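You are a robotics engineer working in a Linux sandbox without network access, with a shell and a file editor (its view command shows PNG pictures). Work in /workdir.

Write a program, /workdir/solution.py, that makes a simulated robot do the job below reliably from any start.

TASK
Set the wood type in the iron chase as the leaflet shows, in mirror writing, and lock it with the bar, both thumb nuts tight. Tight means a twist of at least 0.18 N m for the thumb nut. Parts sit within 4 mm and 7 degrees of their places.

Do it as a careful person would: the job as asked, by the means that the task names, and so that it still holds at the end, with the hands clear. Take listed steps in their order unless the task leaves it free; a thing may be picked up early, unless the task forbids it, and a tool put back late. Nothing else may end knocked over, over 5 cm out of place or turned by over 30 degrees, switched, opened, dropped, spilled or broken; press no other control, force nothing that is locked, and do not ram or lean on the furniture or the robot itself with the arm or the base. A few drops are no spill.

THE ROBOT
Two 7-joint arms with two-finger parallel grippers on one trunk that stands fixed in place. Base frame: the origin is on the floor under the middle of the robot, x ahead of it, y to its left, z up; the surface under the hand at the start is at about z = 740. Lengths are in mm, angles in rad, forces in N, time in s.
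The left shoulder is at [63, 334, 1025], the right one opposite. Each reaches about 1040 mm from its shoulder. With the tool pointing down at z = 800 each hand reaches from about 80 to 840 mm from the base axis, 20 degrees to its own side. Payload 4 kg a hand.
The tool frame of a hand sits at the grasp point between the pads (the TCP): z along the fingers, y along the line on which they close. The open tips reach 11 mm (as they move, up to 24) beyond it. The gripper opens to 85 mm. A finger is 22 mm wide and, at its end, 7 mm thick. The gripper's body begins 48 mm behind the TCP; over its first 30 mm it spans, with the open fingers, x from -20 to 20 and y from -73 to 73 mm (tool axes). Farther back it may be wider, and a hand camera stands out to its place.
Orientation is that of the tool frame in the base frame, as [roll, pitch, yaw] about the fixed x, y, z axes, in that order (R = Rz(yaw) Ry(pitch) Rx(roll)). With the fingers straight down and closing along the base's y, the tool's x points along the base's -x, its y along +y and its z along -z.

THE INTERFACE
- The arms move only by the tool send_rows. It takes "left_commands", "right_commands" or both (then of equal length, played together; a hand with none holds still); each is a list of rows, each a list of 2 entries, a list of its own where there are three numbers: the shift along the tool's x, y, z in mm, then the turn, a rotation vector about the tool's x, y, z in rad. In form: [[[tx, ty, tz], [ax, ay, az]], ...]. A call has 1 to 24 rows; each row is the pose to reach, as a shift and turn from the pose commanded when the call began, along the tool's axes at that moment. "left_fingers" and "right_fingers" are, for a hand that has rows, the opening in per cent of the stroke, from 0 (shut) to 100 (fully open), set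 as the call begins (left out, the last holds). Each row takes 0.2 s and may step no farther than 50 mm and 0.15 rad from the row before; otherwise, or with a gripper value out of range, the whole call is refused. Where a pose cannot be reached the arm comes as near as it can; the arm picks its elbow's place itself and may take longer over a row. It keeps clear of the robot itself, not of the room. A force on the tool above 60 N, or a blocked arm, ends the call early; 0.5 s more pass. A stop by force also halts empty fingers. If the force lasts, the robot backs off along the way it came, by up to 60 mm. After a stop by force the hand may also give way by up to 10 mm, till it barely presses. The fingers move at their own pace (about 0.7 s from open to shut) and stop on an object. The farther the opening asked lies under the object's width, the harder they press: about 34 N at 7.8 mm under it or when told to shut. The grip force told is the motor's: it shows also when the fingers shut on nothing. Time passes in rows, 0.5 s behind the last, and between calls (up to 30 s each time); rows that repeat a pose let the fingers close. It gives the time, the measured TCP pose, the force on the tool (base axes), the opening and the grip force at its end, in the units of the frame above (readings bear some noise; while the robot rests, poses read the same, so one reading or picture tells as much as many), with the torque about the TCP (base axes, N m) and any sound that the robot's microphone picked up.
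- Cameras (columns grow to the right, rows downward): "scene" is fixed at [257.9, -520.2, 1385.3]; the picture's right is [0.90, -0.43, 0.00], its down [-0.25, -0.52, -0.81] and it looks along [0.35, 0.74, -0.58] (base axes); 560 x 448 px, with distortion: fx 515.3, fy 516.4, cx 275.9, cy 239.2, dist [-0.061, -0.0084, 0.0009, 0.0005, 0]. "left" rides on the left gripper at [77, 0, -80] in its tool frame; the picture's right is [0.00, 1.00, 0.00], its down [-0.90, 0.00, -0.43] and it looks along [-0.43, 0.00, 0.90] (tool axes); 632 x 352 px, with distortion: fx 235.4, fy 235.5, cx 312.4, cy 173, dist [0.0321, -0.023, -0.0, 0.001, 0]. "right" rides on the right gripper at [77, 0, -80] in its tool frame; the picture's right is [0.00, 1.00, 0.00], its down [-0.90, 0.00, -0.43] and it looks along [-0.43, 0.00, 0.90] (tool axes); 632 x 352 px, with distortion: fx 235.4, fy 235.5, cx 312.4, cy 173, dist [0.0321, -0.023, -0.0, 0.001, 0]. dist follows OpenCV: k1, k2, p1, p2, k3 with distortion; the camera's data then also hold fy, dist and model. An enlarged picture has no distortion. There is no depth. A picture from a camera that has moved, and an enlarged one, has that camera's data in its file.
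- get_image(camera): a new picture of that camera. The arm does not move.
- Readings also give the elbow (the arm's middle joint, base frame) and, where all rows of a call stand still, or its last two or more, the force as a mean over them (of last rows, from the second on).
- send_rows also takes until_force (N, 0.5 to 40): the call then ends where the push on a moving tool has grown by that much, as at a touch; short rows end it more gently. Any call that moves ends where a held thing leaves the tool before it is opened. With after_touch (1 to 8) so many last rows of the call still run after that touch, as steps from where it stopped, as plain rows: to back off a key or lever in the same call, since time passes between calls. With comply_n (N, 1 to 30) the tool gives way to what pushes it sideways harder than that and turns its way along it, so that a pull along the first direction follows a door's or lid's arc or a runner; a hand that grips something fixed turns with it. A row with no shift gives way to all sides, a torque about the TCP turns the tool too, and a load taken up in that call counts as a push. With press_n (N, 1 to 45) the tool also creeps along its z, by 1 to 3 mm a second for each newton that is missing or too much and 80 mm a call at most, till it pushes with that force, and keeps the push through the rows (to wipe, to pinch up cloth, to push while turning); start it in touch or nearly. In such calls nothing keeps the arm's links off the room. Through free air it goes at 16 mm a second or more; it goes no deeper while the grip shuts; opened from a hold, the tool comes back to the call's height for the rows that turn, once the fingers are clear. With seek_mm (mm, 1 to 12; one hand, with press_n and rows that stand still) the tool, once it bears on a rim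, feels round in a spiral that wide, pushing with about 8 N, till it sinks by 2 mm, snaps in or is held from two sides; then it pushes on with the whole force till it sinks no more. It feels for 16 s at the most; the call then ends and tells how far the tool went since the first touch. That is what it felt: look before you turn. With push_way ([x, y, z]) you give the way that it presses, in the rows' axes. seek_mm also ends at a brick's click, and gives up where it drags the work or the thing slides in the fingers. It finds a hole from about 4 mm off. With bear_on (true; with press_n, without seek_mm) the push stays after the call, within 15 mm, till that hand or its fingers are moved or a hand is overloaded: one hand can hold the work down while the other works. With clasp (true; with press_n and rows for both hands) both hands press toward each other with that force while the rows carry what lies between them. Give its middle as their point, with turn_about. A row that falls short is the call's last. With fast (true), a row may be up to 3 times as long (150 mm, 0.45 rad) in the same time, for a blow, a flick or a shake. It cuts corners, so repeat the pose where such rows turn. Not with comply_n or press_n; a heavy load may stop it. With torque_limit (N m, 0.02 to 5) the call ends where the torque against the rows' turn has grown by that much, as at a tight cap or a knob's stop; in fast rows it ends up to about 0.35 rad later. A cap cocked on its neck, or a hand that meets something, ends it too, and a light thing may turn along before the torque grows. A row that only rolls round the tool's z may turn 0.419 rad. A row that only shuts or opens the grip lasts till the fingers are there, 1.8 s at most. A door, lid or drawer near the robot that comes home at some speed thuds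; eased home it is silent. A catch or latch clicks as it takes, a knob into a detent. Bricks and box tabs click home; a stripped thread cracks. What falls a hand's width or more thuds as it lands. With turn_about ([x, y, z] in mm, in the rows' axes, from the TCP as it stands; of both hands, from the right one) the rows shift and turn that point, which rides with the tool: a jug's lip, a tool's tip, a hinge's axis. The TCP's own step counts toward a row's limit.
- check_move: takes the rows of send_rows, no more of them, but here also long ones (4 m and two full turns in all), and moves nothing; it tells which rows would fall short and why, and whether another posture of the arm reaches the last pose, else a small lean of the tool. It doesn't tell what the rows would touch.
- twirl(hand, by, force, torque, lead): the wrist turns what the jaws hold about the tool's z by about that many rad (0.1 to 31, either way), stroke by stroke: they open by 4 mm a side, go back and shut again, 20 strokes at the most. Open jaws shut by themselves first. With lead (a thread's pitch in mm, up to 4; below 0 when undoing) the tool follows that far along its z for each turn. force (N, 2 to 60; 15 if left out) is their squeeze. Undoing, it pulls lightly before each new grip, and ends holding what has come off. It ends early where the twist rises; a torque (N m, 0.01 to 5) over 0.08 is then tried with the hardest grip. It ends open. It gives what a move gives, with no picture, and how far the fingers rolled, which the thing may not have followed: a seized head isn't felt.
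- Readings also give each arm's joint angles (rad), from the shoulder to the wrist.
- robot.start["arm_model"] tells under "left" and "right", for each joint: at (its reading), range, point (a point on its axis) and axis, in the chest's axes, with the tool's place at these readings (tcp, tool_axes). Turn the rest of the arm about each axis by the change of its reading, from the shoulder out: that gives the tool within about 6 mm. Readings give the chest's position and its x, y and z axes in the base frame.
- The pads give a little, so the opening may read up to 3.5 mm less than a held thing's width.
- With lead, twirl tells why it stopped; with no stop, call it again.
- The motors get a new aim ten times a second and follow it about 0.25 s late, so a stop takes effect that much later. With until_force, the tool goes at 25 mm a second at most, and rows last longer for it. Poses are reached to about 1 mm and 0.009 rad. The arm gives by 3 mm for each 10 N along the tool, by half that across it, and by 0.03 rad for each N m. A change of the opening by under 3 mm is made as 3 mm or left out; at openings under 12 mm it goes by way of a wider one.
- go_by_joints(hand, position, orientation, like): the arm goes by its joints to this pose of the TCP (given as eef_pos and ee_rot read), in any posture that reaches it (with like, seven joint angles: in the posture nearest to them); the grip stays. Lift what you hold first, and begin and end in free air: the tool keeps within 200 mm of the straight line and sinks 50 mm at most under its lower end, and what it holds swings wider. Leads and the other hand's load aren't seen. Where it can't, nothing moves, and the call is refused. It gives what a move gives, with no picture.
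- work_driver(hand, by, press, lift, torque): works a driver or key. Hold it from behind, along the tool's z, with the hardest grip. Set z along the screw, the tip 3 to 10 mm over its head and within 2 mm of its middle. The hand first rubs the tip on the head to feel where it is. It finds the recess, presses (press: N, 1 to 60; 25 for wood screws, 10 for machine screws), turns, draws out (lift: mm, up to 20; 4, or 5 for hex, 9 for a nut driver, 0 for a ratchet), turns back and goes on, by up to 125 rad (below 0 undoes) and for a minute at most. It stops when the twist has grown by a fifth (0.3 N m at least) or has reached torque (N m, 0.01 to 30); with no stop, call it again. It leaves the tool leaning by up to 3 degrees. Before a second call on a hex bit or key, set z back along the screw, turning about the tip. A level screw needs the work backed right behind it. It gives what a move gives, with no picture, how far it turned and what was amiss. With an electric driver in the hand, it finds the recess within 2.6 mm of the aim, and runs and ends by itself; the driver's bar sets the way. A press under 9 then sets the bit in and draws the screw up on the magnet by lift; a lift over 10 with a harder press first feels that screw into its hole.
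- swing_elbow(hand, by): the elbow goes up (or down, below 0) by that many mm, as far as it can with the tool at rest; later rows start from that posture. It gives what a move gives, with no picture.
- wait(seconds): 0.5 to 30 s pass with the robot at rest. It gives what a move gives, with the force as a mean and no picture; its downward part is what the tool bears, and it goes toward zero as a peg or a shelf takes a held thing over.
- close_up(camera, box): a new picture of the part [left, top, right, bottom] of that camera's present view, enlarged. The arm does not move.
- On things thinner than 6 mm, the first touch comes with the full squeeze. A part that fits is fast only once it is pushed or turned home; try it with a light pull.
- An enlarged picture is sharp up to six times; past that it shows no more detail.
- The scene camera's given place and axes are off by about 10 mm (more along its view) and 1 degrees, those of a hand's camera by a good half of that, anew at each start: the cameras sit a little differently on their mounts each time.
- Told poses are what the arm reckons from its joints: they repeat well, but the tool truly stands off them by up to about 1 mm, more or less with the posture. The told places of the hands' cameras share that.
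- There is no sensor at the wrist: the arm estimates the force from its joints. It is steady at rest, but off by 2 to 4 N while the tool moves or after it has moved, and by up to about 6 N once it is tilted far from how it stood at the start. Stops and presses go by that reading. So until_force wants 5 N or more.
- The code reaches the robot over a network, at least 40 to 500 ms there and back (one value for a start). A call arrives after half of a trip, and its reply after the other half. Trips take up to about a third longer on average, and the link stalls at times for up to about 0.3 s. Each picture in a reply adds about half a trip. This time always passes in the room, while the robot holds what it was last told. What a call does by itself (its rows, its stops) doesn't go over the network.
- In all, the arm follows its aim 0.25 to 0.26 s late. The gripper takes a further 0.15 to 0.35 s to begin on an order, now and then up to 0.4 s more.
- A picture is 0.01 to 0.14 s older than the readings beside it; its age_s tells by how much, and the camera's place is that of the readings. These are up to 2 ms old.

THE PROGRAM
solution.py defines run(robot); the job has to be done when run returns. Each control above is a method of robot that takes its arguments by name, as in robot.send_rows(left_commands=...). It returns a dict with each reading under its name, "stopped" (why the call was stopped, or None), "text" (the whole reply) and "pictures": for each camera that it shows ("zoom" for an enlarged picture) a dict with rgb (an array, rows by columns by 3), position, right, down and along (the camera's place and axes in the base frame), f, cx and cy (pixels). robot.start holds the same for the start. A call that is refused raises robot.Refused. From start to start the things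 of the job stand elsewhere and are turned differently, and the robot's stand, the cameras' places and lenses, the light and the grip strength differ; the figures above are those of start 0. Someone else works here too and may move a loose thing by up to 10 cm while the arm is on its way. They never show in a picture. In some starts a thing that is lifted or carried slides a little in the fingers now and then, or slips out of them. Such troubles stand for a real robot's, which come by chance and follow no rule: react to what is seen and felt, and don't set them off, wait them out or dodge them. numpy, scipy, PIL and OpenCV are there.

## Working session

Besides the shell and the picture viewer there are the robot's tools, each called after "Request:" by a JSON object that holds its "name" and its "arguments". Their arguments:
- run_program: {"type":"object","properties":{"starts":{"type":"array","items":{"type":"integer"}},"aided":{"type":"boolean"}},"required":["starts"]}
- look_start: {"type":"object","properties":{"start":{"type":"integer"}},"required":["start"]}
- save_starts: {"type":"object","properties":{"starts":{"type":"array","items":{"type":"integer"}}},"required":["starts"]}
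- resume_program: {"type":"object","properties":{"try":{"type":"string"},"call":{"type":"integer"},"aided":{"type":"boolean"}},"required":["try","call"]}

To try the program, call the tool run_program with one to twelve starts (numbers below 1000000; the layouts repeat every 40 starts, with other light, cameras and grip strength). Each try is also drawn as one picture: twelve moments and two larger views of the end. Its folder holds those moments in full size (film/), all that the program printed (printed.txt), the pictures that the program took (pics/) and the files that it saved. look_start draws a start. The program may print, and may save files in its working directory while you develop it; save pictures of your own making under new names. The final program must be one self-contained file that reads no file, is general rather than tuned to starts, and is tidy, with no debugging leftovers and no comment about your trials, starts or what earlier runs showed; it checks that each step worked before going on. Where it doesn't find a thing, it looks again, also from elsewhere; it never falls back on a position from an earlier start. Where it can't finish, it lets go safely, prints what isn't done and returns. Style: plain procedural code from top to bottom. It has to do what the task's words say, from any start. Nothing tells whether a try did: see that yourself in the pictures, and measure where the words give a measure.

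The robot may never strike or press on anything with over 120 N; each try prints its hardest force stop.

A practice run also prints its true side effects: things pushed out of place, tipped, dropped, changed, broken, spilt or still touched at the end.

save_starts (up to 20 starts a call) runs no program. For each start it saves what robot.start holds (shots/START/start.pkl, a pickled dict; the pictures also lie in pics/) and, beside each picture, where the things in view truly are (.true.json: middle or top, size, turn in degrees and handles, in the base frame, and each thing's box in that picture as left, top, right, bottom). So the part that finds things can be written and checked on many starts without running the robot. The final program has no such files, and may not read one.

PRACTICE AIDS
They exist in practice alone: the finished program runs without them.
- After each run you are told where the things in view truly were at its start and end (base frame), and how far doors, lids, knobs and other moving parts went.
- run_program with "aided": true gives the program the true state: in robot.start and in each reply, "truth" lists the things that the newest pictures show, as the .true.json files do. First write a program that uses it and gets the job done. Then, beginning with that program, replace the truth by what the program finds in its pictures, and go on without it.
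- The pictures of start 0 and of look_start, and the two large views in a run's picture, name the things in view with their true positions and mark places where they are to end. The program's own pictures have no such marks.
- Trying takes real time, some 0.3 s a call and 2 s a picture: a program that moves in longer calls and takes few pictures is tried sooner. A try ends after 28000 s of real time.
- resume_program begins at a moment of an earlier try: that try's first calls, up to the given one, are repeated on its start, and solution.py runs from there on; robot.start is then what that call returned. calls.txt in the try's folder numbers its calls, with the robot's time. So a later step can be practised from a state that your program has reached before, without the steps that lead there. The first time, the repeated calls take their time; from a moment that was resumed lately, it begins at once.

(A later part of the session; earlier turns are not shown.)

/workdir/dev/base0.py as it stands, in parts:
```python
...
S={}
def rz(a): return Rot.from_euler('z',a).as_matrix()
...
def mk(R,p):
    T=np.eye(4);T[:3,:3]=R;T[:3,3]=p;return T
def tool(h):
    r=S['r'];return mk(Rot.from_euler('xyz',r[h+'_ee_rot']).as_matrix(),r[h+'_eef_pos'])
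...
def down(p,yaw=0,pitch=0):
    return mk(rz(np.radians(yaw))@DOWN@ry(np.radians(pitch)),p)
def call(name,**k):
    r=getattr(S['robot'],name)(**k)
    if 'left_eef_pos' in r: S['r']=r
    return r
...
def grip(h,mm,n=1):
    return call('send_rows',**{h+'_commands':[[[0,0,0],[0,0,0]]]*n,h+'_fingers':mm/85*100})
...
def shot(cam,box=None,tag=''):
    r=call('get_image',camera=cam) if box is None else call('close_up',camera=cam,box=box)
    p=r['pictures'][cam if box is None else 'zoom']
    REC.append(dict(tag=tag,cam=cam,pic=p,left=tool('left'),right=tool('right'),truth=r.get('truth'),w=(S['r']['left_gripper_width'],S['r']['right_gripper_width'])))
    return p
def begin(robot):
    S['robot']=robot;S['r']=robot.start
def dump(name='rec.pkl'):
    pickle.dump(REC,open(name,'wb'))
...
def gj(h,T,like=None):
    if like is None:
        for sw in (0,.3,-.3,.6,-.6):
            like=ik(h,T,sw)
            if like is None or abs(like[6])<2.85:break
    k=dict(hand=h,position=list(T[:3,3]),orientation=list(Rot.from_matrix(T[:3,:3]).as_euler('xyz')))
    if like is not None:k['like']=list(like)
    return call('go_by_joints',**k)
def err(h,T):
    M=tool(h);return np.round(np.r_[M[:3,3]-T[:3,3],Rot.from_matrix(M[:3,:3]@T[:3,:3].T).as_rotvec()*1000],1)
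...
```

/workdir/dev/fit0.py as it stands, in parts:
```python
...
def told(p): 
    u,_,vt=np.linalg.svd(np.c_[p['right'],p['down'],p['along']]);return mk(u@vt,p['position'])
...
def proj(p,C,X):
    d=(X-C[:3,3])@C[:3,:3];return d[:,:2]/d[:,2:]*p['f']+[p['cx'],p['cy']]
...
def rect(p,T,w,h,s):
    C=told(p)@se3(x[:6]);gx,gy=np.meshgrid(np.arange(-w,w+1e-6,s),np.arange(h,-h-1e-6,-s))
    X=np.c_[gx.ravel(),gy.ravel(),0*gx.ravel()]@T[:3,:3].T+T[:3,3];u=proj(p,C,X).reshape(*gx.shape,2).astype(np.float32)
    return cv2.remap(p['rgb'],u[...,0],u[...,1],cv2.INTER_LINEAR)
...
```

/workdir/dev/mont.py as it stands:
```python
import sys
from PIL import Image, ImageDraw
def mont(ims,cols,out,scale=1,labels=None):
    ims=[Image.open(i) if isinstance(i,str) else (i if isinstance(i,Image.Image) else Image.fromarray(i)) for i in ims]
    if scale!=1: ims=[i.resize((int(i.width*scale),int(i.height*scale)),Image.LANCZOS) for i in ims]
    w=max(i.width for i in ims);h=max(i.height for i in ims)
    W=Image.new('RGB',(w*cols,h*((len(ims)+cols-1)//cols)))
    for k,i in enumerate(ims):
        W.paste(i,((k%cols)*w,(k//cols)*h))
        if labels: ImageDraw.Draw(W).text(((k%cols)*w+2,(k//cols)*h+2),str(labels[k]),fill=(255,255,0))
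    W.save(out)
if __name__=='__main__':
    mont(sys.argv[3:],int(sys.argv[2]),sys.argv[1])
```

View /workdir/pics/m.png

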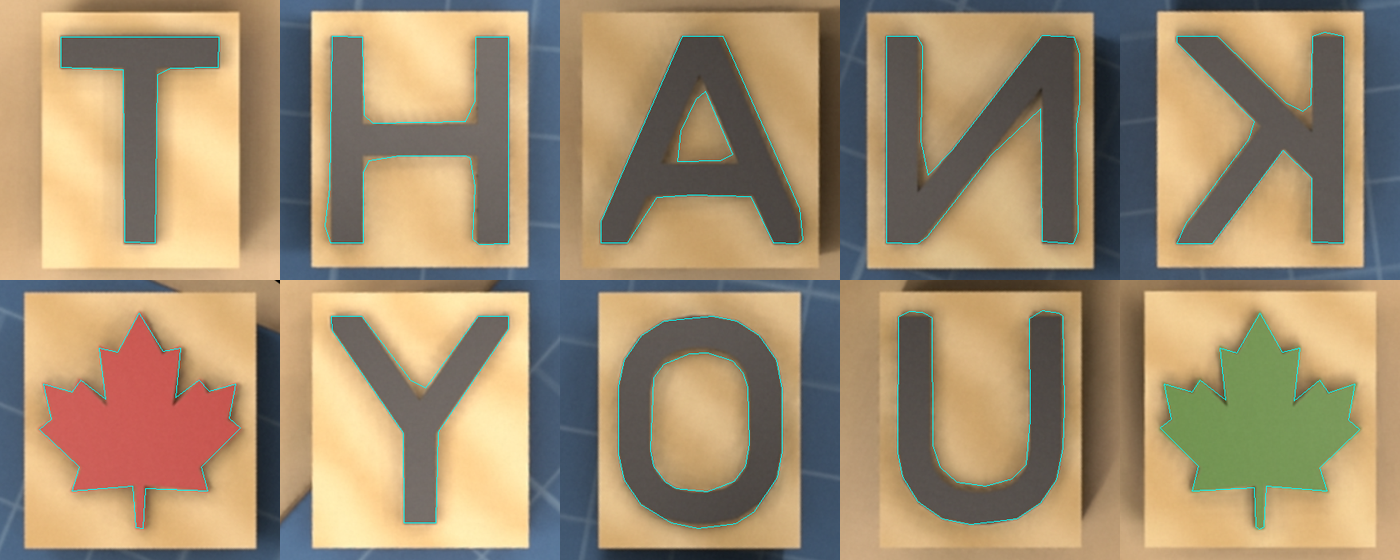

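```bash
cd /workdir; cat > dev/fit2.py <<'E'
import io,contextlib
with contextlib.redirect_stdout(io.StringIO()):
    from fit0 import *
def ray(p,u):
    C=told(p)@se3(x[:6]);d=C[:3,:3]@np.r_[(np.array(u)-[p['cx'],p['cy']])/p['f'],1];return C[:3,3],d/np.linalg.norm(d)
def tri(obs):
    A=np.zeros((3,3));b=np.zeros(3)
    for p,u in obs:
        o,d=ray(p,u);M=np.eye(3)-np.outer(d,d);A+=M;b+=M@o
    return np.linalg.solve(A,b)
def blob(p,X,r,dark):
    u=proj(p,told(p)@se3(x[:6]),np.array([X]))[0]
    for _ in range(4):
        if not(r<u[0]<632-r and r<u[1]<351-r):return None
        g=cv2.getRectSubPix(p['rgb'].max(2).astype(np.float32),(2*r+1,2*r+1),tuple(u));g=(g<(g.min()+np.median(g))/2)*1. if dark else g
        n,l,st,c=cv2.connectedComponentsWithStats(g.astype(np.uint8));k=1+np.argmin(np.linalg.norm(c[1:]-r,axis=1));u=u+c[k]-r
    return u,2*np.sqrt(st[k,4]/np.pi)
B=[r['pic'] for r in R if 'bar' in r['tag']]+V
for X in([505,74+69,762],[505,74-69,762]):
    o=[(p,blob(p,X,12,True)) for p in B];o=[(p,b) for p,b in o if b is not None]
    Y=tri([(p,b[0]) for p,b in o]);print('hole',Y,[round(b[1]/p['f']*((Y-ray(p,b[0])[0])@p['along']),1) for p,b in o])
Tc=mk(rz(x[9]/100),x[6:9])
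out=[]
for p in V[:5]+V[6:]:
    for sy in(1,-1):
        C=told(p)@se3(x[:6]);X=Tc[:3,:3]@[-55.5,sy*68,0]+Tc[:3,3];e=C[:3,3]-X;e[2]=0;e/=np.linalg.norm(e)
        T=mk(np.c_[np.cross([0,0,1],e),[0,0,1],e],X+[0,0,6]);im=rect(p,T,12,12,0.1)
        for z in(0,12):cv2.line(im,(0,180-z*10),(240,180-z*10),(0,255,0))
        cv2.line(im,(120,0),(120,240),(0,255,0));out.append(im)
mont(out,7,'pics/m.png')
out=[rect(B[0],mk(rz(np.pi/2),[505,74,z]),90,20,0.125) for z in(763,777)]+[rect(p,mk(np.c_[[0,1,0],[0,0,1],[1,0,0]],[505+dx,74,763]),90,20,0.125) for p,dx in((B[1],-12),(V[4],-12),(V[2],12))]
for im in out:
    for a in range(-90,91,10):
        for b in range(-20,21,10):cv2.circle(im,((a+90)*8,(20-b)*8),1,(255,0,0),-1)
mont([(255*(i/255)**.6).astype(np.uint8) for i in out[:4]],1,'pics/m2.png',.8)
E
python3 dev/fit2.py
```

```text
hole [505.18 142.34 761.9 ] [np.float64(6.5), np.float64(5.8), np.float64(6.7), np.float64(5.9), np.float64(6.0), np.float64(6.0), np.float64(5.2)]
hole [505.16   6.52 761.27] [np.float64(6.7), np.float64(5.9), np.float64(5.9), np.float64(6.0), np.float64(4.3), np.float64(6.4)]
```

View /workdir/pics/m.png

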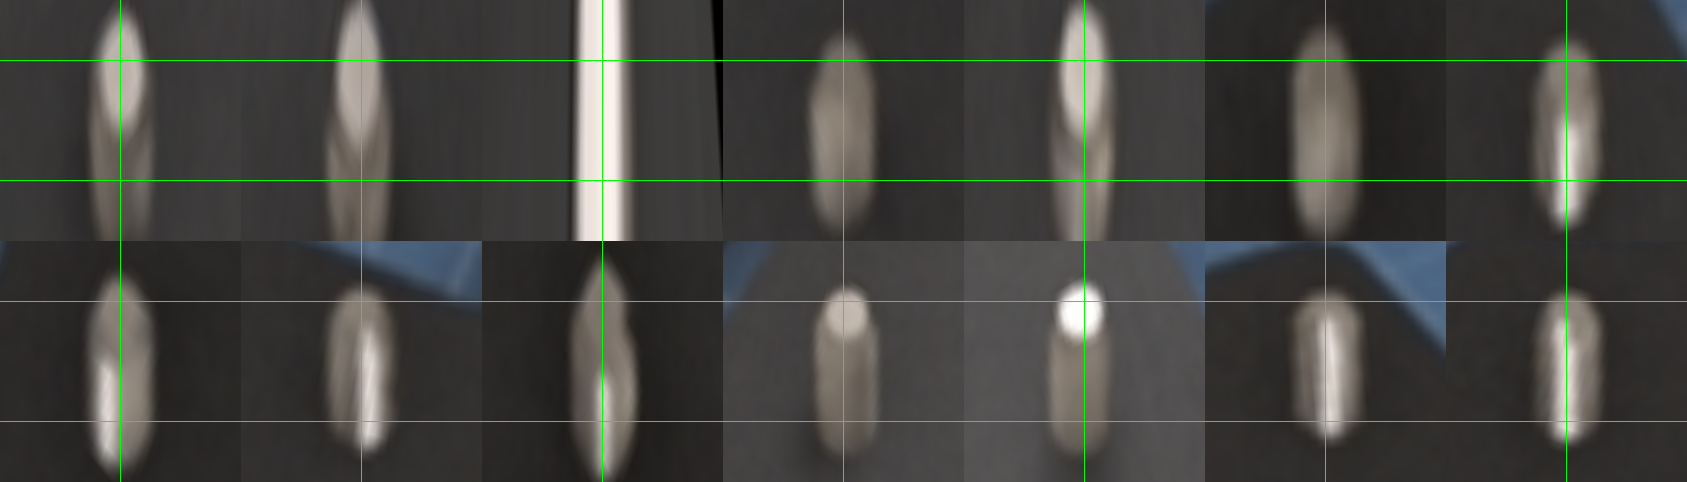

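View /workdir/pics/m2.png

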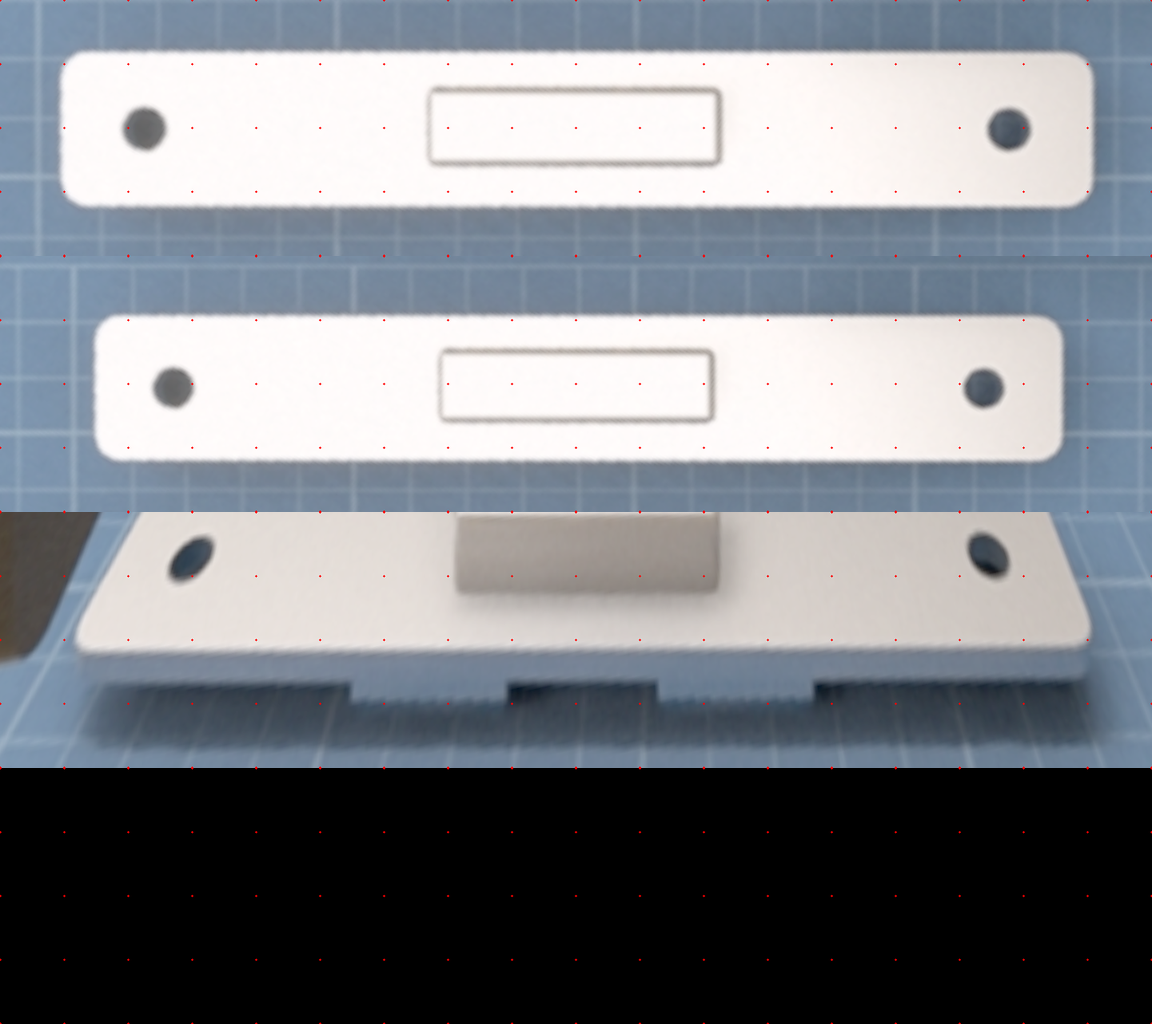

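```bash
cd /workdir; cat >> dev/base0.py <<'E'
np.set_printoptions(precision=2,suppress=True,linewidth=200)
CMD={}
def J(h,T):
    r=gj(h,T);CMD[h]=T.copy();return r
def L(h,T,step=30,rstep=0.12,hold=0,**k):
    D=np.linalg.inv(CMD[h])@T
    t=D[:3,3];w=Rot.from_matrix(D[:3,:3]).as_rotvec()
    n=min(24-hold,max(1,int(np.ceil(max(np.linalg.norm(t)/step,np.linalg.norm(w)/rstep)))))
    rows=[[list(t*i/n),list(w*i/n)] for i in range(1,n+1)];rows+=[rows[-1]]*hold
    r=call('send_rows',**{h+'_commands':rows},**k)
    CMD[h]=tool(h) if (r['stopped'] or 'press_n' in k) else T.copy()
    return r
def sh(T,d):
    T=T.copy();T[:3,3]+=d;return T
def rep(tag,h='left',T=None):
    r=S['r'];print(tag,r['time'],r[h+'_eef_pos'],'' if T is None else err(h,T),'F',r[h+'_wrist_force'],'M',r[h+'_moment'],'w',r[h+'_gripper_width'],r[h+'_finger_force'],r['stopped'] or '',[l for l in r['text'].split('\n') if l.split(':')[0] not in r or 'sound' in l])
E
cat dev/base0.py > solution.py; cat >> solution.py <<'E'
def run(robot):
    begin(robot)
    gj('right',down([350,-450,1050],-150))
    h='left'
    C=mk(rz(-np.pi/2),[632.95,74.5,766])
    W=lambda x,y,z:C[:3,:3]@[x,y,z]+C[:3,3]
    grip(h,26)
    for p,z in (([575,74,800],767),([530,-20,782],749),([430,200,775],740)):
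        T=down(p,-90);J(h,sh(T,[0,0,50]));L(h,T);rep('above',T=T)
        L(h,sh(T,[0,0,-20]),step=1.5,until_force=6);rep('touch')
        call('wait',seconds=0.5);rep('wait')
        L(h,sh(T,[0,0,50]));rep('up',T=sh(T,[0,0,50]))
    grip(h,36)
    T=down([429.8,111.5,763-10+23.5],60);J(h,sh(T,[0,0,40]));shot(h,tag='pre');L(h,T);rep('at',T=T);shot(h,tag='at')
    grip(h,0);rep('grip');shot(h,tag='grip')
    L(h,sh(T,[0,0,70]));rep('lift');shot(h,tag='lift')
    zp=758+23-10+23.5
    T=down(W(58-3,24,0),-90);T[2,3]=zp
    J(h,sh(T,[0,0,50]));rep('over',T=sh(T,[0,0,50]))
    for dz in(30,20,15,12):
        L(h,sh(T,[0,0,dz]));rep('dz',T=sh(T,[0,0,dz]))
    shot(h,tag='over');shot(h,[160,150,480,352],tag='overz')
    L(h,sh(T,[0,0,-3]),step=1.5,until_force=6);rep('in',T=T);shot(h,[160,150,480,352],tag='in')
    L(h,sh(CMD[h],[0,0,1]));rep('up',T=T)
    L(h,sh(CMD[h],[0,-6,0]),step=0.7,until_force=6);rep('slide',T=T)
    grip(h,32);rep('open',T=T)
    L(h,sh(CMD[h],[0,0,70]));shot(h,tag='done')
    # bar
    T=down([505.2,74.4,777-12+24],-90);J(h,sh(T,[0,0,40]));L(h,T);grip(h,0);rep('bar',T=T)
    L(h,sh(T,[0,0,70]));rep('lift');shot(h,tag='bar')
    J(h,down([500,0,900],-90));shot('scene',[170,200,400,380],tag='bar')
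    T=down(W(-55.5,0,0),-180);T[2,3]=767+20-12+24
    J(h,sh(T,[0,0,50]));L(h,sh(T,[0,0,14]));rep('over',T=T);shot(h,tag='barover')
    L(h,sh(T,[0,0,-3]),step=1.5,until_force=8);rep('in',T=T);shot(h,tag='barin')
    grip(h,30);L(h,sh(CMD[h],[0,0,70]));shot(h,tag='done')
    # nut
    grip(h,40)
    T=down([635,-87,765-11+23.5],-90);J(h,sh(T,[0,0,40]));L(h,T);grip(h,0);rep('nut',T=T)
    L(h,sh(T,[0,0,70]));rep('lift');shot(h,tag='nut')
    T=down(W(-55.5,-68,0),-180);T[2,3]=778+5+23.5
    J(h,sh(T,[0,0,50]));L(h,sh(T,[0,0,4]));rep('over',T=T);shot(h,tag='nutover')
    L(h,sh(T,[0,0,-8]),step=1,until_force=6);rep('in',T=T);shot(h,tag='nutin')
    for i in range(3):
        call('twirl',hand=h,by=15,lead=1,torque=0.25);rep('twirl',T=T);shot(h,tag='tw')
    CMD[h]=tool(h);L(h,sh(CMD[h],[0,0,70]));shot(h,tag='done')
    dump()
E
```

```text
(no output)
```

Request:
{"name": "run_program", "arguments": {"starts": [0], "aided": true}}

```text
start 0: the program ran to its end; ended at 121 s after 74 calls; force stops 0; side effects: none; picture: runs/008_start0/film.png
truly, at the start (base frame, mm): iron chase middle [633.0, 72.0, 763.0], turned -90.0 degrees; letter t block middle [430.0, 111.0, 752.0], turned 60.0 degrees; letter h block middle [591.0, -75.0, 761.0], turned -85.0 degrees; letter a block middle [522.0, 356.0, 752.0], turned 87.0 degrees; letter n block middle [588.0, 191.0, 761.0], turned 111.0 degrees; letter k block middle [742.0, 109.0, 761.0], turned -8.0 degrees; red leaf block middle [490.0, 223.0, 761.0], turned 112.0 degrees; letter y block middle [477.0, -70.0, 761.0], turned 42.0 degrees; letter o block middle [594.0, 250.0, 761.0], turned -170.0 degrees; letter u block middle [676.0, 373.0, 752.0], turned 27.0 degrees; green leaf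 block middle [409.0, 43.0, 752.0], turned -41.0 degrees; locking bar middle [505.0, 73.0, 763.0], turned 0.0 degrees; thumb nut middle [763.0, 50.0, 757.0], turned -36.0 degrees; thumb nut middle [635.0, -89.0, 757.0], turned -97.0 degrees; blue project board middle [623.0, 72.0, 744.0], turned -90.0 degrees; yellow leaf blotter middle [527.0, -263.0, 763.0], turned -90.0 degrees
truly, at the end (base frame, mm): iron chase middle [633.0, 72.0, 763.0], turned -90.0 degrees; letter t block middle [657.0, 14.0, 769.0], turned -90.0 degrees; letter h block middle [591.0, -76.0, 761.0], turned -86.0 degrees; letter a block middle [522.0, 356.0, 752.0], turned 87.0 degrees; letter n block middle [588.0, 191.0, 761.0], turned 111.0 degrees; red leaf block middle [490.0, 223.0, 761.0], turned 112.0 degrees; letter y block middle [477.0, -70.0, 761.0], turned 42.0 degrees; letter o block middle [594.0, 250.0, 761.0], turned -170.0 degrees; letter u block middle [676.0, 373.0, 752.0], turned 27.0 degrees; green leaf block middle [409.0, 43.0, 752.0], turned -41.0 degrees; locking bar middle [529.0, 3.0, 763.0], turned 0.0 degrees; thumb nut middle [636.0, -89.0, 757.0], turned -97.0 degrees; blue project board middle [623.0, 72.0, 744.0], turned -90.0 degrees; steel washer middle [530.0, -449.0, 760.0], turned -90.0 degrees; steel washer middle [530.0, -501.0, 760.0], turned -90.0 degrees; wing nut middle [530.0, -392.0, 758.0], turned 0.0 degrees
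6] [-0.2  0.2  0.1  0.   0.6 -1.8] F [1.0, 1.6, -1.4] M [-0.14, 0.26, 0.02] w 25.9 33.8  []
dz 58.6 [656.8, 19.6, 824.5] [-0.2  0.1  0.   0.   0.6 -1.8] F [2.0, 1.4, -0.7] M [-0.22, 0.37, -0.1] w 25.9 33.8  []
dz 59.4 [657.1, 19.1, 814.9] [ 0.1 -0.4  0.4  0.   0.6 -1.8] F [0.2, 0.4, -0.5] M [-0.25, 0.03, 0.03] w 25.9 33.7  []
dz 60.2 [657.1, 19.5, 809.4] [ 0.1 -0.  -0.1  0.   0.6 -1.8] F [0.5, 2.5, 0.5] M [-0.44, 0.14, -0.11] w 25.9 33.8  []
dz 61.1 [657.1, 19.3, 806.1] [ 0.1 -0.2 -0.4  0.   0.6 -1.8] F [2.2, 2.1, -0.3] M [-0.38, 0.33, 0.03] w 25.9 34.1  []
in 64.0 [657.4, 19.1, 793.3] [ 0.4 -0.4 -1.2  0.   0.6 -1.8] F [0.8, 0.5, 3.0] M [0.05, 0.33, 0.04] w 25.9 33.9  []
up 65.0 [657.4, 19.1, 793.3] [ 0.4 -0.4 -1.2  0.   0.6 -1.8] F [0.8, 0.4, 2.9] M [0.06, 0.33, 0.05] w 25.9 33.9  []
slide 67.4 [657.2, 14.9, 793.1] [ 0.2 -4.6 -1.4  3.   1.6 -1.8] F [1.1, 3.1, 2.0] M [-0.07, 0.31, 0.09] w 25.9 33.8  []
open 68.6 [656.9, 13.7, 792.5] [-0.1 -5.8 -2.   3.  -0.4 -1.8] F [0.7, -0.7, 2.9] M [0.25, 0.21, -0.04] w 32.0 0.1  []
bar 75.4 [505.2, 74.2, 789.0] [ 0.  -0.2  0.   3.  -0.4 -1.8] F [1.2, 1.5, 0.0] M [-0.38, 0.27, 0.0] w 0.0 27.3  []
lift 76.6 [505.0, 74.5, 859.2]  F [0.6, 3.4, -0.4] M [-0.4, 0.1, -0.13] w 0.0 27.2  []
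over 85.4 [633.1, 130.2, 812.9] [ 0.1  0.2 13.9 -0.4  3.   5. ] F [0.8, 2.3, 2.3] M [-0.25, 0.16, -0.11] w 0.0 27.4  []
in 88.5 [633.0, 130.2, 795.8] [ 0.   0.2 -3.2  0.6  4.   3. ] F [2.6, 2.6, 1.4] M [-0.34, 0.48, 0.04] w 0.0 27.2  []
nut 101.5 [635.9, -89.0, 787.4] [ 0.9 -2.   9.9 -2.  -3.6 -1.8] F [-1.7, 0.6, 10.3] M [0.2, 0.16, 0.03] w 0.0 23.2  []
lift 102.4 [635.0, -87.4, 831.6]  F [-1.4, 1.2, -0.6] M [-0.14, -0.14, -0.11] w 0.0 24.7 stopped in row 3 (left hand): the held thing left the tool; the commanded pose is now the measured one []
over 109.6 [564.5, 130.0, 810.6] [-0.5  0.   4.1 -3.6 -0.  -0. ] F [0.2, 0.2, 0.4] M [0.03, 0.1, 0.09] w 0.0 24.7  []
in 112.8 [565.1, 129.9, 800.5] [ 0.1 -0.1 -6.  -3.6 -0.  -0. ] F [-0.8, 0.0, 4.0] M [0.11, 0.05, 0.02] w 0.0 24.3  []
twirl 115.0 [564.1, 130.1, 800.6] [-0.9  0.1 -5.9 -3.6 -0.  -0. ] F [-0.9, 0.2, 1.0] M [0.01, -0.09, -0.03] w 0.0 25.2 the jaws are shut, and hold nothing []
twirl 117.3 [564.1, 130.1, 800.6] [-0.9  0.1 -5.9 -3.6 -0.  -0. ] F [-0.8, 0.3, 0.9] M [-0.01, -0.08, -0.02] w 0.0 24.7 the jaws are shut, and hold nothing []
twirl 119.6 [564.1, 130.1, 800.6] [-0.9  0.1 -5.9 -3.6 -0.  -0. ] F [-0.7, 0.2, 0.7] M [0.02, -0.09, -0.02] w 0.0 24.4 the jaws are shut, and hold nothing []
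```

```bash
cd /workdir; head -20 runs/008_start0/printed.txt | cut -c1-330; python3 -c "
import pickle,sys; sys.path.insert(0,'dev')
from mont import mont
R=pickle.load(open('runs/008_start0/rec.pkl','rb'))
B=[R[i] for i in (0,2,3,4,5,6,7,8)]+[R[13]]
mont([r['pic']['rgb'] for r in B],3,'pics/m.png',.9,[r['tag'] for r in B])"
```

```text
above 10.8 [575.2, 74.0, 800.3] [ 0.2  0.   0.3 -2.   1.6 -1.8] F [0.8, 1.3, -1.7] M [-0.27, 0.17, 0.01] w 25.9 0.0  []
touch 13.2 [574.7, 74.4, 789.9]  F [0.4, 2.6, 1.4] M [-0.41, 0.17, 0.02] w 25.9 0.1 stopped in row 9 (left hand): the force on the tool changed by as much as was asked; the commanded pose now lies on the row's line, as far along as the tool got []
wait 14.3 [574.8, 74.4, 789.9]  F [0.5, 2.6, 1.4] M [-0.4, 0.19, 0.02] w 25.9 0.0  []
up 15.5 [575.3, 73.7, 850.0] [ 0.3 -0.3  0.  -0.   1.6  0.2] F [-0.6, 1.8, 0.2] M [-0.25, -0.05, -0.16] w 25.9 0.1  []
above 17.9 [532.3, -20.2, 787.7] [ 2.3 -0.2  5.7  0.  -5.6  1.2] F [-0.7, 1.9, 10.4] M [0.07, -0.13, -0.02] w 26.9 0.6  []
touch 19.5 [534.2, -20.4, 787.5]  F [-0.3, 2.1, 3.6] M [-0.19, 0.26, -0.1] w 26.9 0.0 stopped in row 5 (left hand): the force on the tool changed by as much as was asked; the commanded pose now lies on the row's line, as far along as the tool got []
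wait 20.6 [534.4, -20.4, 787.5]  F [-0.1, 2.1, 3.5] M [-0.19, 0.26, -0.09] w 26.9 0.0  []
up 21.7 [530.5, -19.5, 831.2] [ 0.5  0.5 -0.8  4.   3.6  2.2] F [-0.6, 1.7, -1.0] M [-0.25, 0.04, 0.05] w 25.9 0.1  []
above 25.3 [430.2, 200.4, 774.5] [ 0.2  0.4 -0.5 -2.   5.6  0.2] F [1.3, 1.2, 0.8] M [-0.32, 0.38, -0.09] w 25.9 0.2  []
touch 28.0 [430.3, 200.2, 763.1]  F [0.4, 1.4, 2.2] M [-0.13, 0.09, 0.08] w 25.9 0.1 stopped in row 10 (left hand): the force on the tool changed by as much as was asked; the commanded pose now lies on the row's line, as far along as the tool got []
wait 29.1 [430.4, 200.2, 763.1]  F [0.4, 1.5, 1.8] M [-0.12, 0.09, 0.08] w 25.9 0.0  []
up 30.3 [428.8, 199.8, 825.6] [-1.2 -0.2  0.6  1.  -3.6  0.2] F [1.6, 1.4, -1.5] M [-0.22, 0.23, 0.06] w 25.9 0.0  []
at 43.5 [429.9, 112.3, 776.3] [ 0.1  0.8 -0.2 -1.9  0.6 -0.6] F [1.2, 2.7, 0.4] M [-0.43, 0.23, -0.03] w 36.0 0.1  []
grip 45.1 [429.9, 112.3, 776.5]  F [1.1, 2.8, 0.7] M [-0.44, 0.23, -0.03] w 25.9 34.0  []
lift 46.5 [429.7, 111.6, 846.7]  F [1.6, 2.1, -3.1] M [-0.34, 0.31, -0.1] w 25.9 33.5  []
over 57.7 [656.8, 19.7, 844.6] [-0.2  0.2  0.1  0.   0.6 -1.8] F [1.0, 1.6, -1.4] M [-0.14, 0.26, 0.02] w 25.9 33.8  []
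dz 58.6 [656.8, 19.6, 824.5] [-0.2  0.1  0.   0.   0.6 -1.8] F [2.0, 1.4, -0.7] M [-0.22, 0.37, -0.1] w 25.9 33.8  []
dz 59.4 [657.1, 19.1, 814.9] [ 0.1 -0.4  0.4  0.   0.6 -1.8] F [0.2, 0.4, -0.5] M [-0.25, 0.03, 0.03] w 25.9 33.7  []
dz 60.2 [657.1, 19.5, 809.4] [ 0.1 -0.  -0.1  0.   0.6 -1.8] F [0.5, 2.5, 0.5] M [-0.44, 0.14, -0.11] w 25.9 33.8  []
dz 61.1 [657.1, 19.3, 806.1] [ 0.1 -0.2 -0.4  0.   0.6 -1.8] F [2.2, 2.1, -0.3] M [-0.38, 0.33, 0.03] w 25.9 34.1  []
```

View /workdir/pics/m.png

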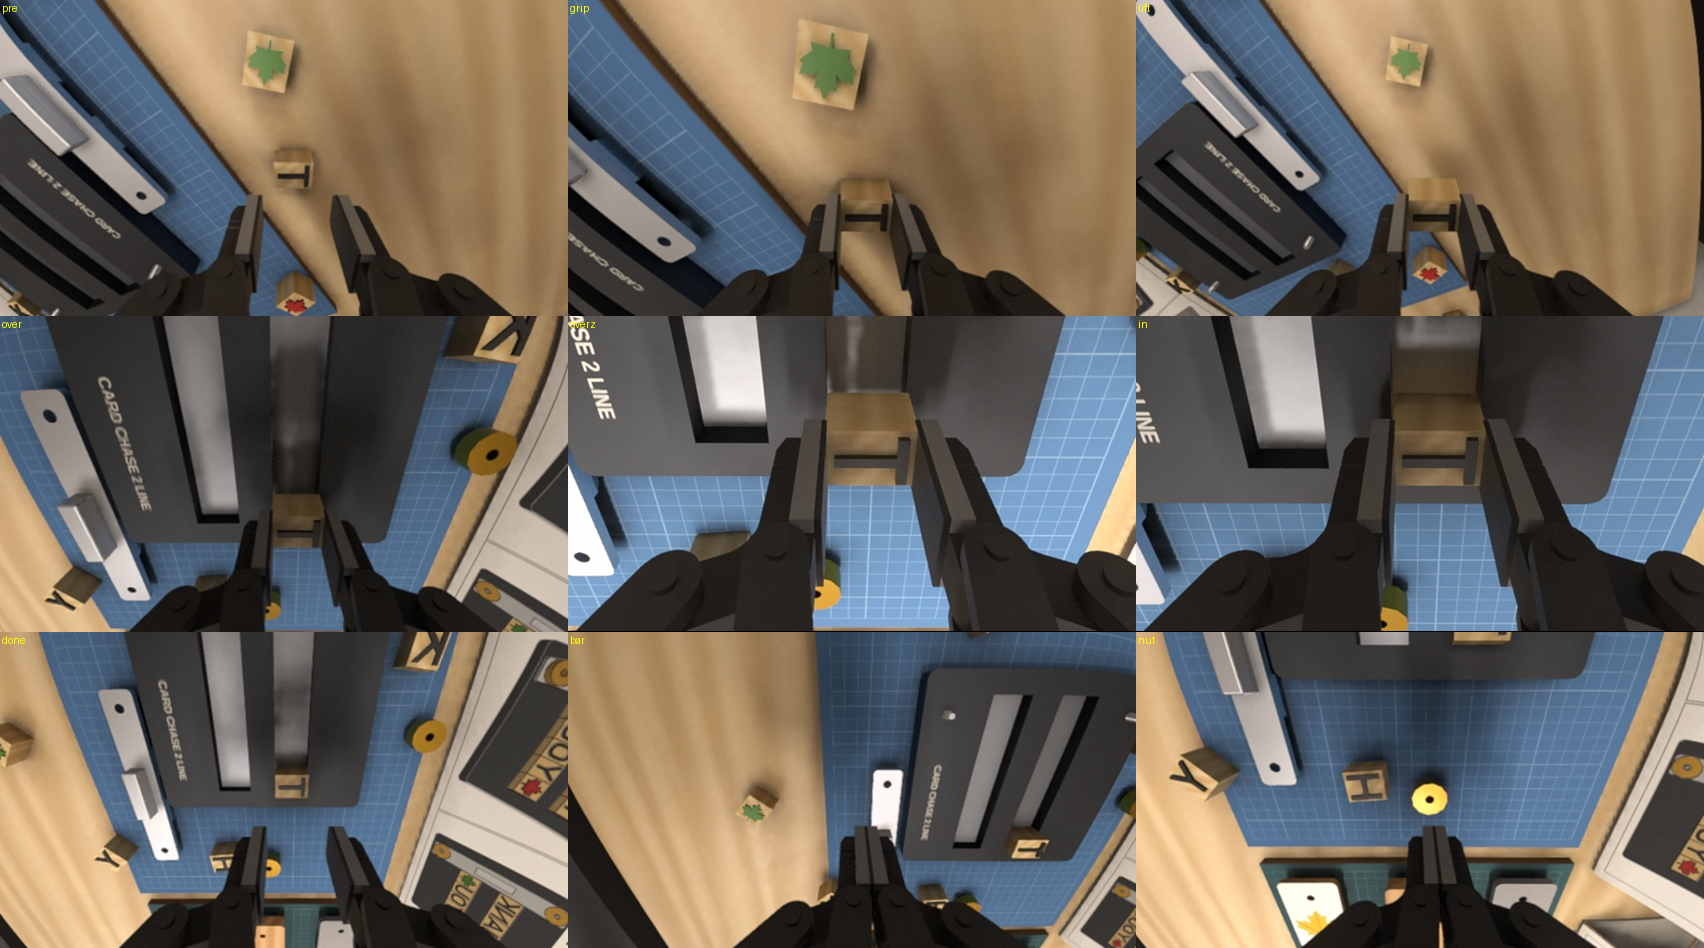

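```bash
cd /workdir; cat dev/base0.py > solution.py; cat >> solution.py <<'E'
def tr(name,h='left'):
    r=call('get_image',camera='scene');t=r['truth'];t=t['things'] if isinstance(t,dict) else t
    return [x for x in t if name in x['name']]
def run(robot):
    begin(robot)
    gj('right',down([350,-450,1050],-150))
    h='left'
    C=mk(rz(-np.pi/2),[632.95,74.5,766])
    W=lambda x,y,z:C[:3,:3]@[x,y,z]+C[:3,3]
    grip(h,26)
    for z in(900,860,840,820):
        T=down([505,74,z],-90);J(h,T) if z==900 else L(h,T)
        print(z,tr('bar')[0]['centre'])
    c=tr('bar')[0]['centre']
    T=down([c[0]+.2,c[1]+1.4,777-12+24],-90);L(h,sh(T,[0,0,30]));L(h,T);grip(h,0);rep('bar',T=T)
    L(h,sh(T,[0,0,70]));rep('lift');shot(h,tag='bar')
    J(h,down([500,100,1000],-90))
    gj('right',mk(np.c_[[0,0,1],[1,0,0],[0,1,0]],[500,-130,880]))
    shot('right',[200,60,430,190],tag='bar')
    J(h,down([500,100,1000],-180));shot('right',[200,60,430,190],tag='bar')
    gj('right',down([350,-450,1050],-150))
    T=down(W(-55.5,0,0),-180);T[2,3]=758.5+28-12+24
    J(h,sh(T,[0,0,50]));L(h,sh(T,[0,0,14]));rep('over',T=T);shot(h,tag='barover')
    L(h,sh(T,[0,0,-3]),step=1.5,until_force=8);rep('in',T=T);shot(h,tag='barin')
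    grip(h,30);L(h,sh(CMD[h],[0,0,70]));shot(h,tag='done')
    grip(h,36)
    T=down([635,-87,765-11+23.2],-180);J(h,sh(T,[0,0,40]));L(h,T);grip(h,0);rep('nut',T=T)
    L(h,sh(T,[0,0,70]));rep('lift');shot(h,tag='nut')
    T=down(W(-55.5,-68,0),-180);T[2,3]=778+5+23.2
    J(h,sh(T,[0,0,50]));L(h,sh(T,[0,0,4]));rep('over',T=T);shot(h,tag='nutover')
    L(h,sh(T,[0,0,-8]),step=1,until_force=6);rep('in',T=T);shot(h,tag='nutin')
    for i in range(4):
        call('twirl',hand=h,by=15,lead=1,torque=0.25);rep('twirl',T=T);print(tr('nut'))
    CMD[h]=tool(h);L(h,sh(CMD[h],[0,0,70]));shot(h,tag='done')
    dump()
E
```

```text
(no output)
```

Request:
{"name": "run_program", "arguments": {"starts": [0], "aided": true}}

```text
start 0: the program ran to its end; ended at 72 s after 51 calls; force stops 0; side effects: none; picture: runs/009_start0/film.png
truly, at the start (base frame, mm): iron chase middle [633.0, 72.0, 763.0], turned -90.0 degrees; letter t block middle [430.0, 111.0, 752.0], turned 60.0 degrees; letter h block middle [591.0, -75.0, 761.0], turned -85.0 degrees; letter a block middle [522.0, 356.0, 752.0], turned 87.0 degrees; letter n block middle [588.0, 191.0, 761.0], turned 111.0 degrees; letter k block middle [742.0, 109.0, 761.0], turned -8.0 degrees; red leaf block middle [490.0, 223.0, 761.0], turned 112.0 degrees; letter y block middle [477.0, -70.0, 761.0], turned 42.0 degrees; letter o block middle [594.0, 250.0, 761.0], turned -170.0 degrees; letter u block middle [676.0, 373.0, 752.0], turned 27.0 degrees; green leaf block middle [409.0, 43.0, 752.0], turned -41.0 degrees; locking bar middle [505.0, 73.0, 763.0], turned 0.0 degrees; thumb nut middle [763.0, 50.0, 757.0], turned -36.0 degrees; thumb nut middle [635.0, -89.0, 757.0], turned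 -97.0 degrees; blue project board middle [623.0, 72.0, 744.0], turned -90.0 degrees; yellow leaf blotter middle [527.0, -263.0, 763.0], turned -90.0 degrees
truly, at the end (base frame, mm): iron chase middle [633.0, 72.0, 763.0], turned -90.0 degrees; letter t block middle [430.0, 111.0, 752.0], turned 60.0 degrees; letter h block middle [591.0, -75.0, 761.0], turned -85.0 degrees; letter a block middle [522.0, 356.0, 752.0], turned 87.0 degrees; letter n block middle [588.0, 191.0, 761.0], turned 111.0 degrees; red leaf block middle [490.0, 223.0, 761.0], turned 112.0 degrees; letter y block middle [477.0, -70.0, 761.0], turned 42.0 degrees; letter o block middle [594.0, 250.0, 761.0], turned -170.0 degrees; letter u block middle [676.0, 373.0, 752.0], turned 27.0 degrees; green leaf block middle [409.0, 43.0, 752.0], turned -41.0 degrees; locking bar middle [633.0, 129.0, 772.0], turned -90.0 degrees; thumb nut middle [688.0, -40.0, 757.0], turned -94.0 degrees; blue project board middle [623.0, 72.0, 744.0], turned -90.0 degrees; steel washer middle [530.0, -449.0, 760.0], turned -90.0 degrees; steel washer middle [530.0, -501.0, 760.0], turned -90.0 degrees; wing nut middle [530.0, -392.0, 758.0], turned 0.0 degrees
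to uniquely determine all angles.
over 39.8 [633.1, 130.0, 812.0] [ 0.1  0.  13.5  0.6  2.  -2. ] F [1.6, 0.9, 0.1] M [-0.12, 0.22, 0.09] w 12.0 33.8  []
in 43.0 [633.3, 129.7, 797.6] [ 0.3 -0.3 -0.9  0.4  4.  -3. ] F [-0.2, 1.4, 2.6] M [-0.21, 0.16, 0.0] w 12.0 34.0  []
nut 52.5 [634.8, -87.3, 777.1] [-0.2 -0.3 -0.1 -0.6  2.  -2. ] F [-0.5, 2.8, 0.8] M [-0.34, 0.03, -0.06] w 0.0 25.4  []
lift 53.7 [634.6, -86.7, 847.2]  F [0.1, -0.9, -1.1] M [0.14, 0.02, -0.05] w 0.0 25.7  []
over 58.3 [565.1, 130.0, 810.6] [ 0.1  0.   4.4 -0.4  1.  -4. ] F [2.1, 0.9, 2.5] M [-0.12, 0.31, -0.05] w 0.0 26.0  []
in 61.4 [565.0, 130.0, 800.6] [ 0.   0.  -5.6 -0.4  1.  -4. ] F [0.1, -0.5, 4.1] M [0.11, 0.25, 0.04] w 0.0 24.0  []
twirl 63.7 [564.5, 130.2, 800.7] [-0.5  0.2 -5.5 -0.4  1.  -4. ] F [1.2, 0.2, 1.6] M [-0.03, 0.3, 0.01] w 0.0 25.9 the jaws are shut, and hold nothing []
[{'name': 'thumb nut', 'centre': [763.0, 50.0, 757.0], 'size': [26.0, 26.0, 16.0], 'yaw': -36.0, 'tilt': 0, 'foot_top_z': [749.0, 765.0]}, {'name': 'thumb nut', 'centre': [688.0, -40.0, 757.0], 'size': [26.0, 26.0, 16.0], 'yaw': -94.0, 'tilt': 0, 'foot_top_z': [749.0, 765.0]}]
twirl 66.0 [564.6, 130.1, 800.7] [-0.4  0.1 -5.5 -0.4  1.  -4. ] F [1.1, -0.1, 1.5] M [0.01, 0.28, 0.01] w 0.0 25.5 the jaws are shut, and hold nothing []
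[{'name': 'thumb nut', 'centre': [763.0, 50.0, 757.0], 'size': [26.0, 26.0, 16.0], 'yaw': -36.0, 'tilt': 0, 'foot_top_z': [749.0, 765.0]}, {'name': 'thumb nut', 'centre': [688.0, -40.0, 757.0], 'size': [26.0, 26.0, 16.0], 'yaw': -94.0, 'tilt': 0, 'foot_top_z': [749.0, 765.0]}]
twirl 68.2 [564.6, 130.1, 800.7] [-0.4  0.1 -5.5 -0.4  1.  -4. ] F [1.3, -0.1, 1.5] M [0.01, 0.29, 0.0] w 0.0 26.0 the jaws are shut, and hold nothing []
[{'name': 'thumb nut', 'centre': [763.0, 50.0, 757.0], 'size': [26.0, 26.0, 16.0], 'yaw': -36.0, 'tilt': 0, 'foot_top_z': [749.0, 765.0]}, {'name': 'thumb nut', 'centre': [688.0, -40.0, 757.0], 'size': [26.0, 26.0, 16.0], 'yaw': -94.0, 'tilt': 0, 'foot_top_z': [749.0, 765.0]}]
twirl 70.5 [564.6, 130.1, 800.7] [-0.4  0.1 -5.5 -0.4  1.  -4. ] F [1.3, 0.0, 1.5] M [0.0, 0.3, 0.02] w 0.0 25.3 the jaws are shut, and hold nothing []
[{'name': 'thumb nut', 'centre': [763.0, 50.0, 757.0], 'size': [26.0, 26.0, 16.0], 'yaw': -36.0, 'tilt': 0, 'foot_top_z': [749.0, 765.0]}, {'name': 'thumb nut', 'centre': [688.0, -40.0, 757.0], 'size': [26.0, 26.0, 16.0], 'yaw': -94.0, 'tilt': 0, 'foot_top_z': [749.0, 765.0]}]
```

```bash
cd /workdir; head -7 runs/009_start0/printed.txt | cut -c1-200; tail -28 runs/009_start0/calls.txt | head -12; python3 -c "
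import pickle,sys; sys.path.insert(0,'dev')
from mont import mont
R=pickle.load(open('runs/009_start0/rec.pkl','rb'))
B=R[:6]
mont([r['pic']['rgb'] for r in B],3,'pics/m.png',1,[r['tag'] for r in B])"
cat dev/base0.py > solution.py; cat >> solution.py <<'E'
def tr(name,h='left'):
    r=call('get_image',camera='scene');t=r['truth'];t=t['things'] if isinstance(t,dict) else t
    return [x for x in t if name in x['name']]
def run(robot):
    begin(robot)
    h='left';CMD[h]=tool(h)
    C=mk(rz(-np.pi/2),[632.95,74.5,766])
    W=lambda x,y,z:C[:3,:3]@[x,y,z]+C[:3,3]
    grip(h,36)
    L(h,sh(CMD[h],[0,0,40]))
    T=down([688,-38,765-11+23.2],-90);J(h,sh(T,[0,0,40]));L(h,T);grip(h,0);rep('nut',T=T)
    L(h,sh(T,[0,0,70]));rep('lift');shot(h,tag='nut')
    T=down(W(-55.5,-68,0),-180);T[2,3]=778+5+23.2
    J(h,sh(T,[0,0,50]));L(h,sh(T,[0,0,4]));rep('over',T=T);shot(h,tag='nutover')
    L(h,sh(T,[0,0,-8]),step=1,until_force=6);rep('in',T=T);shot(h,tag='nutin')
    for i in range(4):
        call('twirl',hand=h,by=12,lead=1,torque=0.25);rep('twirl',T=T);print([(t['centre'],t['yaw'],t['foot_top_z']) for t in tr('nut')])
    CMD[h]=tool(h);L(h,sh(CMD[h],[0,0,70]));shot(h,tag='done')
    dump()
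E
```

```text
900 [505.0, 73.0, 763.0]
860 [505.0, 73.0, 763.0]
840 [505.0, 73.0, 763.0]
820 [505.0, 73.0, 763.0]
bar 16.2 [505.4, 74.7, 788.8] [ 0.2  0.3 -0.2 -2.   1.6  0.2] F [-1.0, -0.5, 1.9] M [-0.11, -0.08, -0.07] w 12.0 34.0  []
lift 17.4 [504.5, 74.7, 859.4]  F [2.0, 0.9, 0.0] M [-0.07, 0.42, -0.07] w 12.0 33.9  []
24 39.8 s send_rows
25 39.9 s get_image
26 43.0 s send_rows
27 43.1 s get_image
28 45.0 s send_rows
29 46.2 s send_rows
30 46.3 s get_image
31 47.5 s send_rows
32 50.0 s go_by_joints
33 51.0 s send_rows
34 52.5 s send_rows
35 53.7 s send_rows
```

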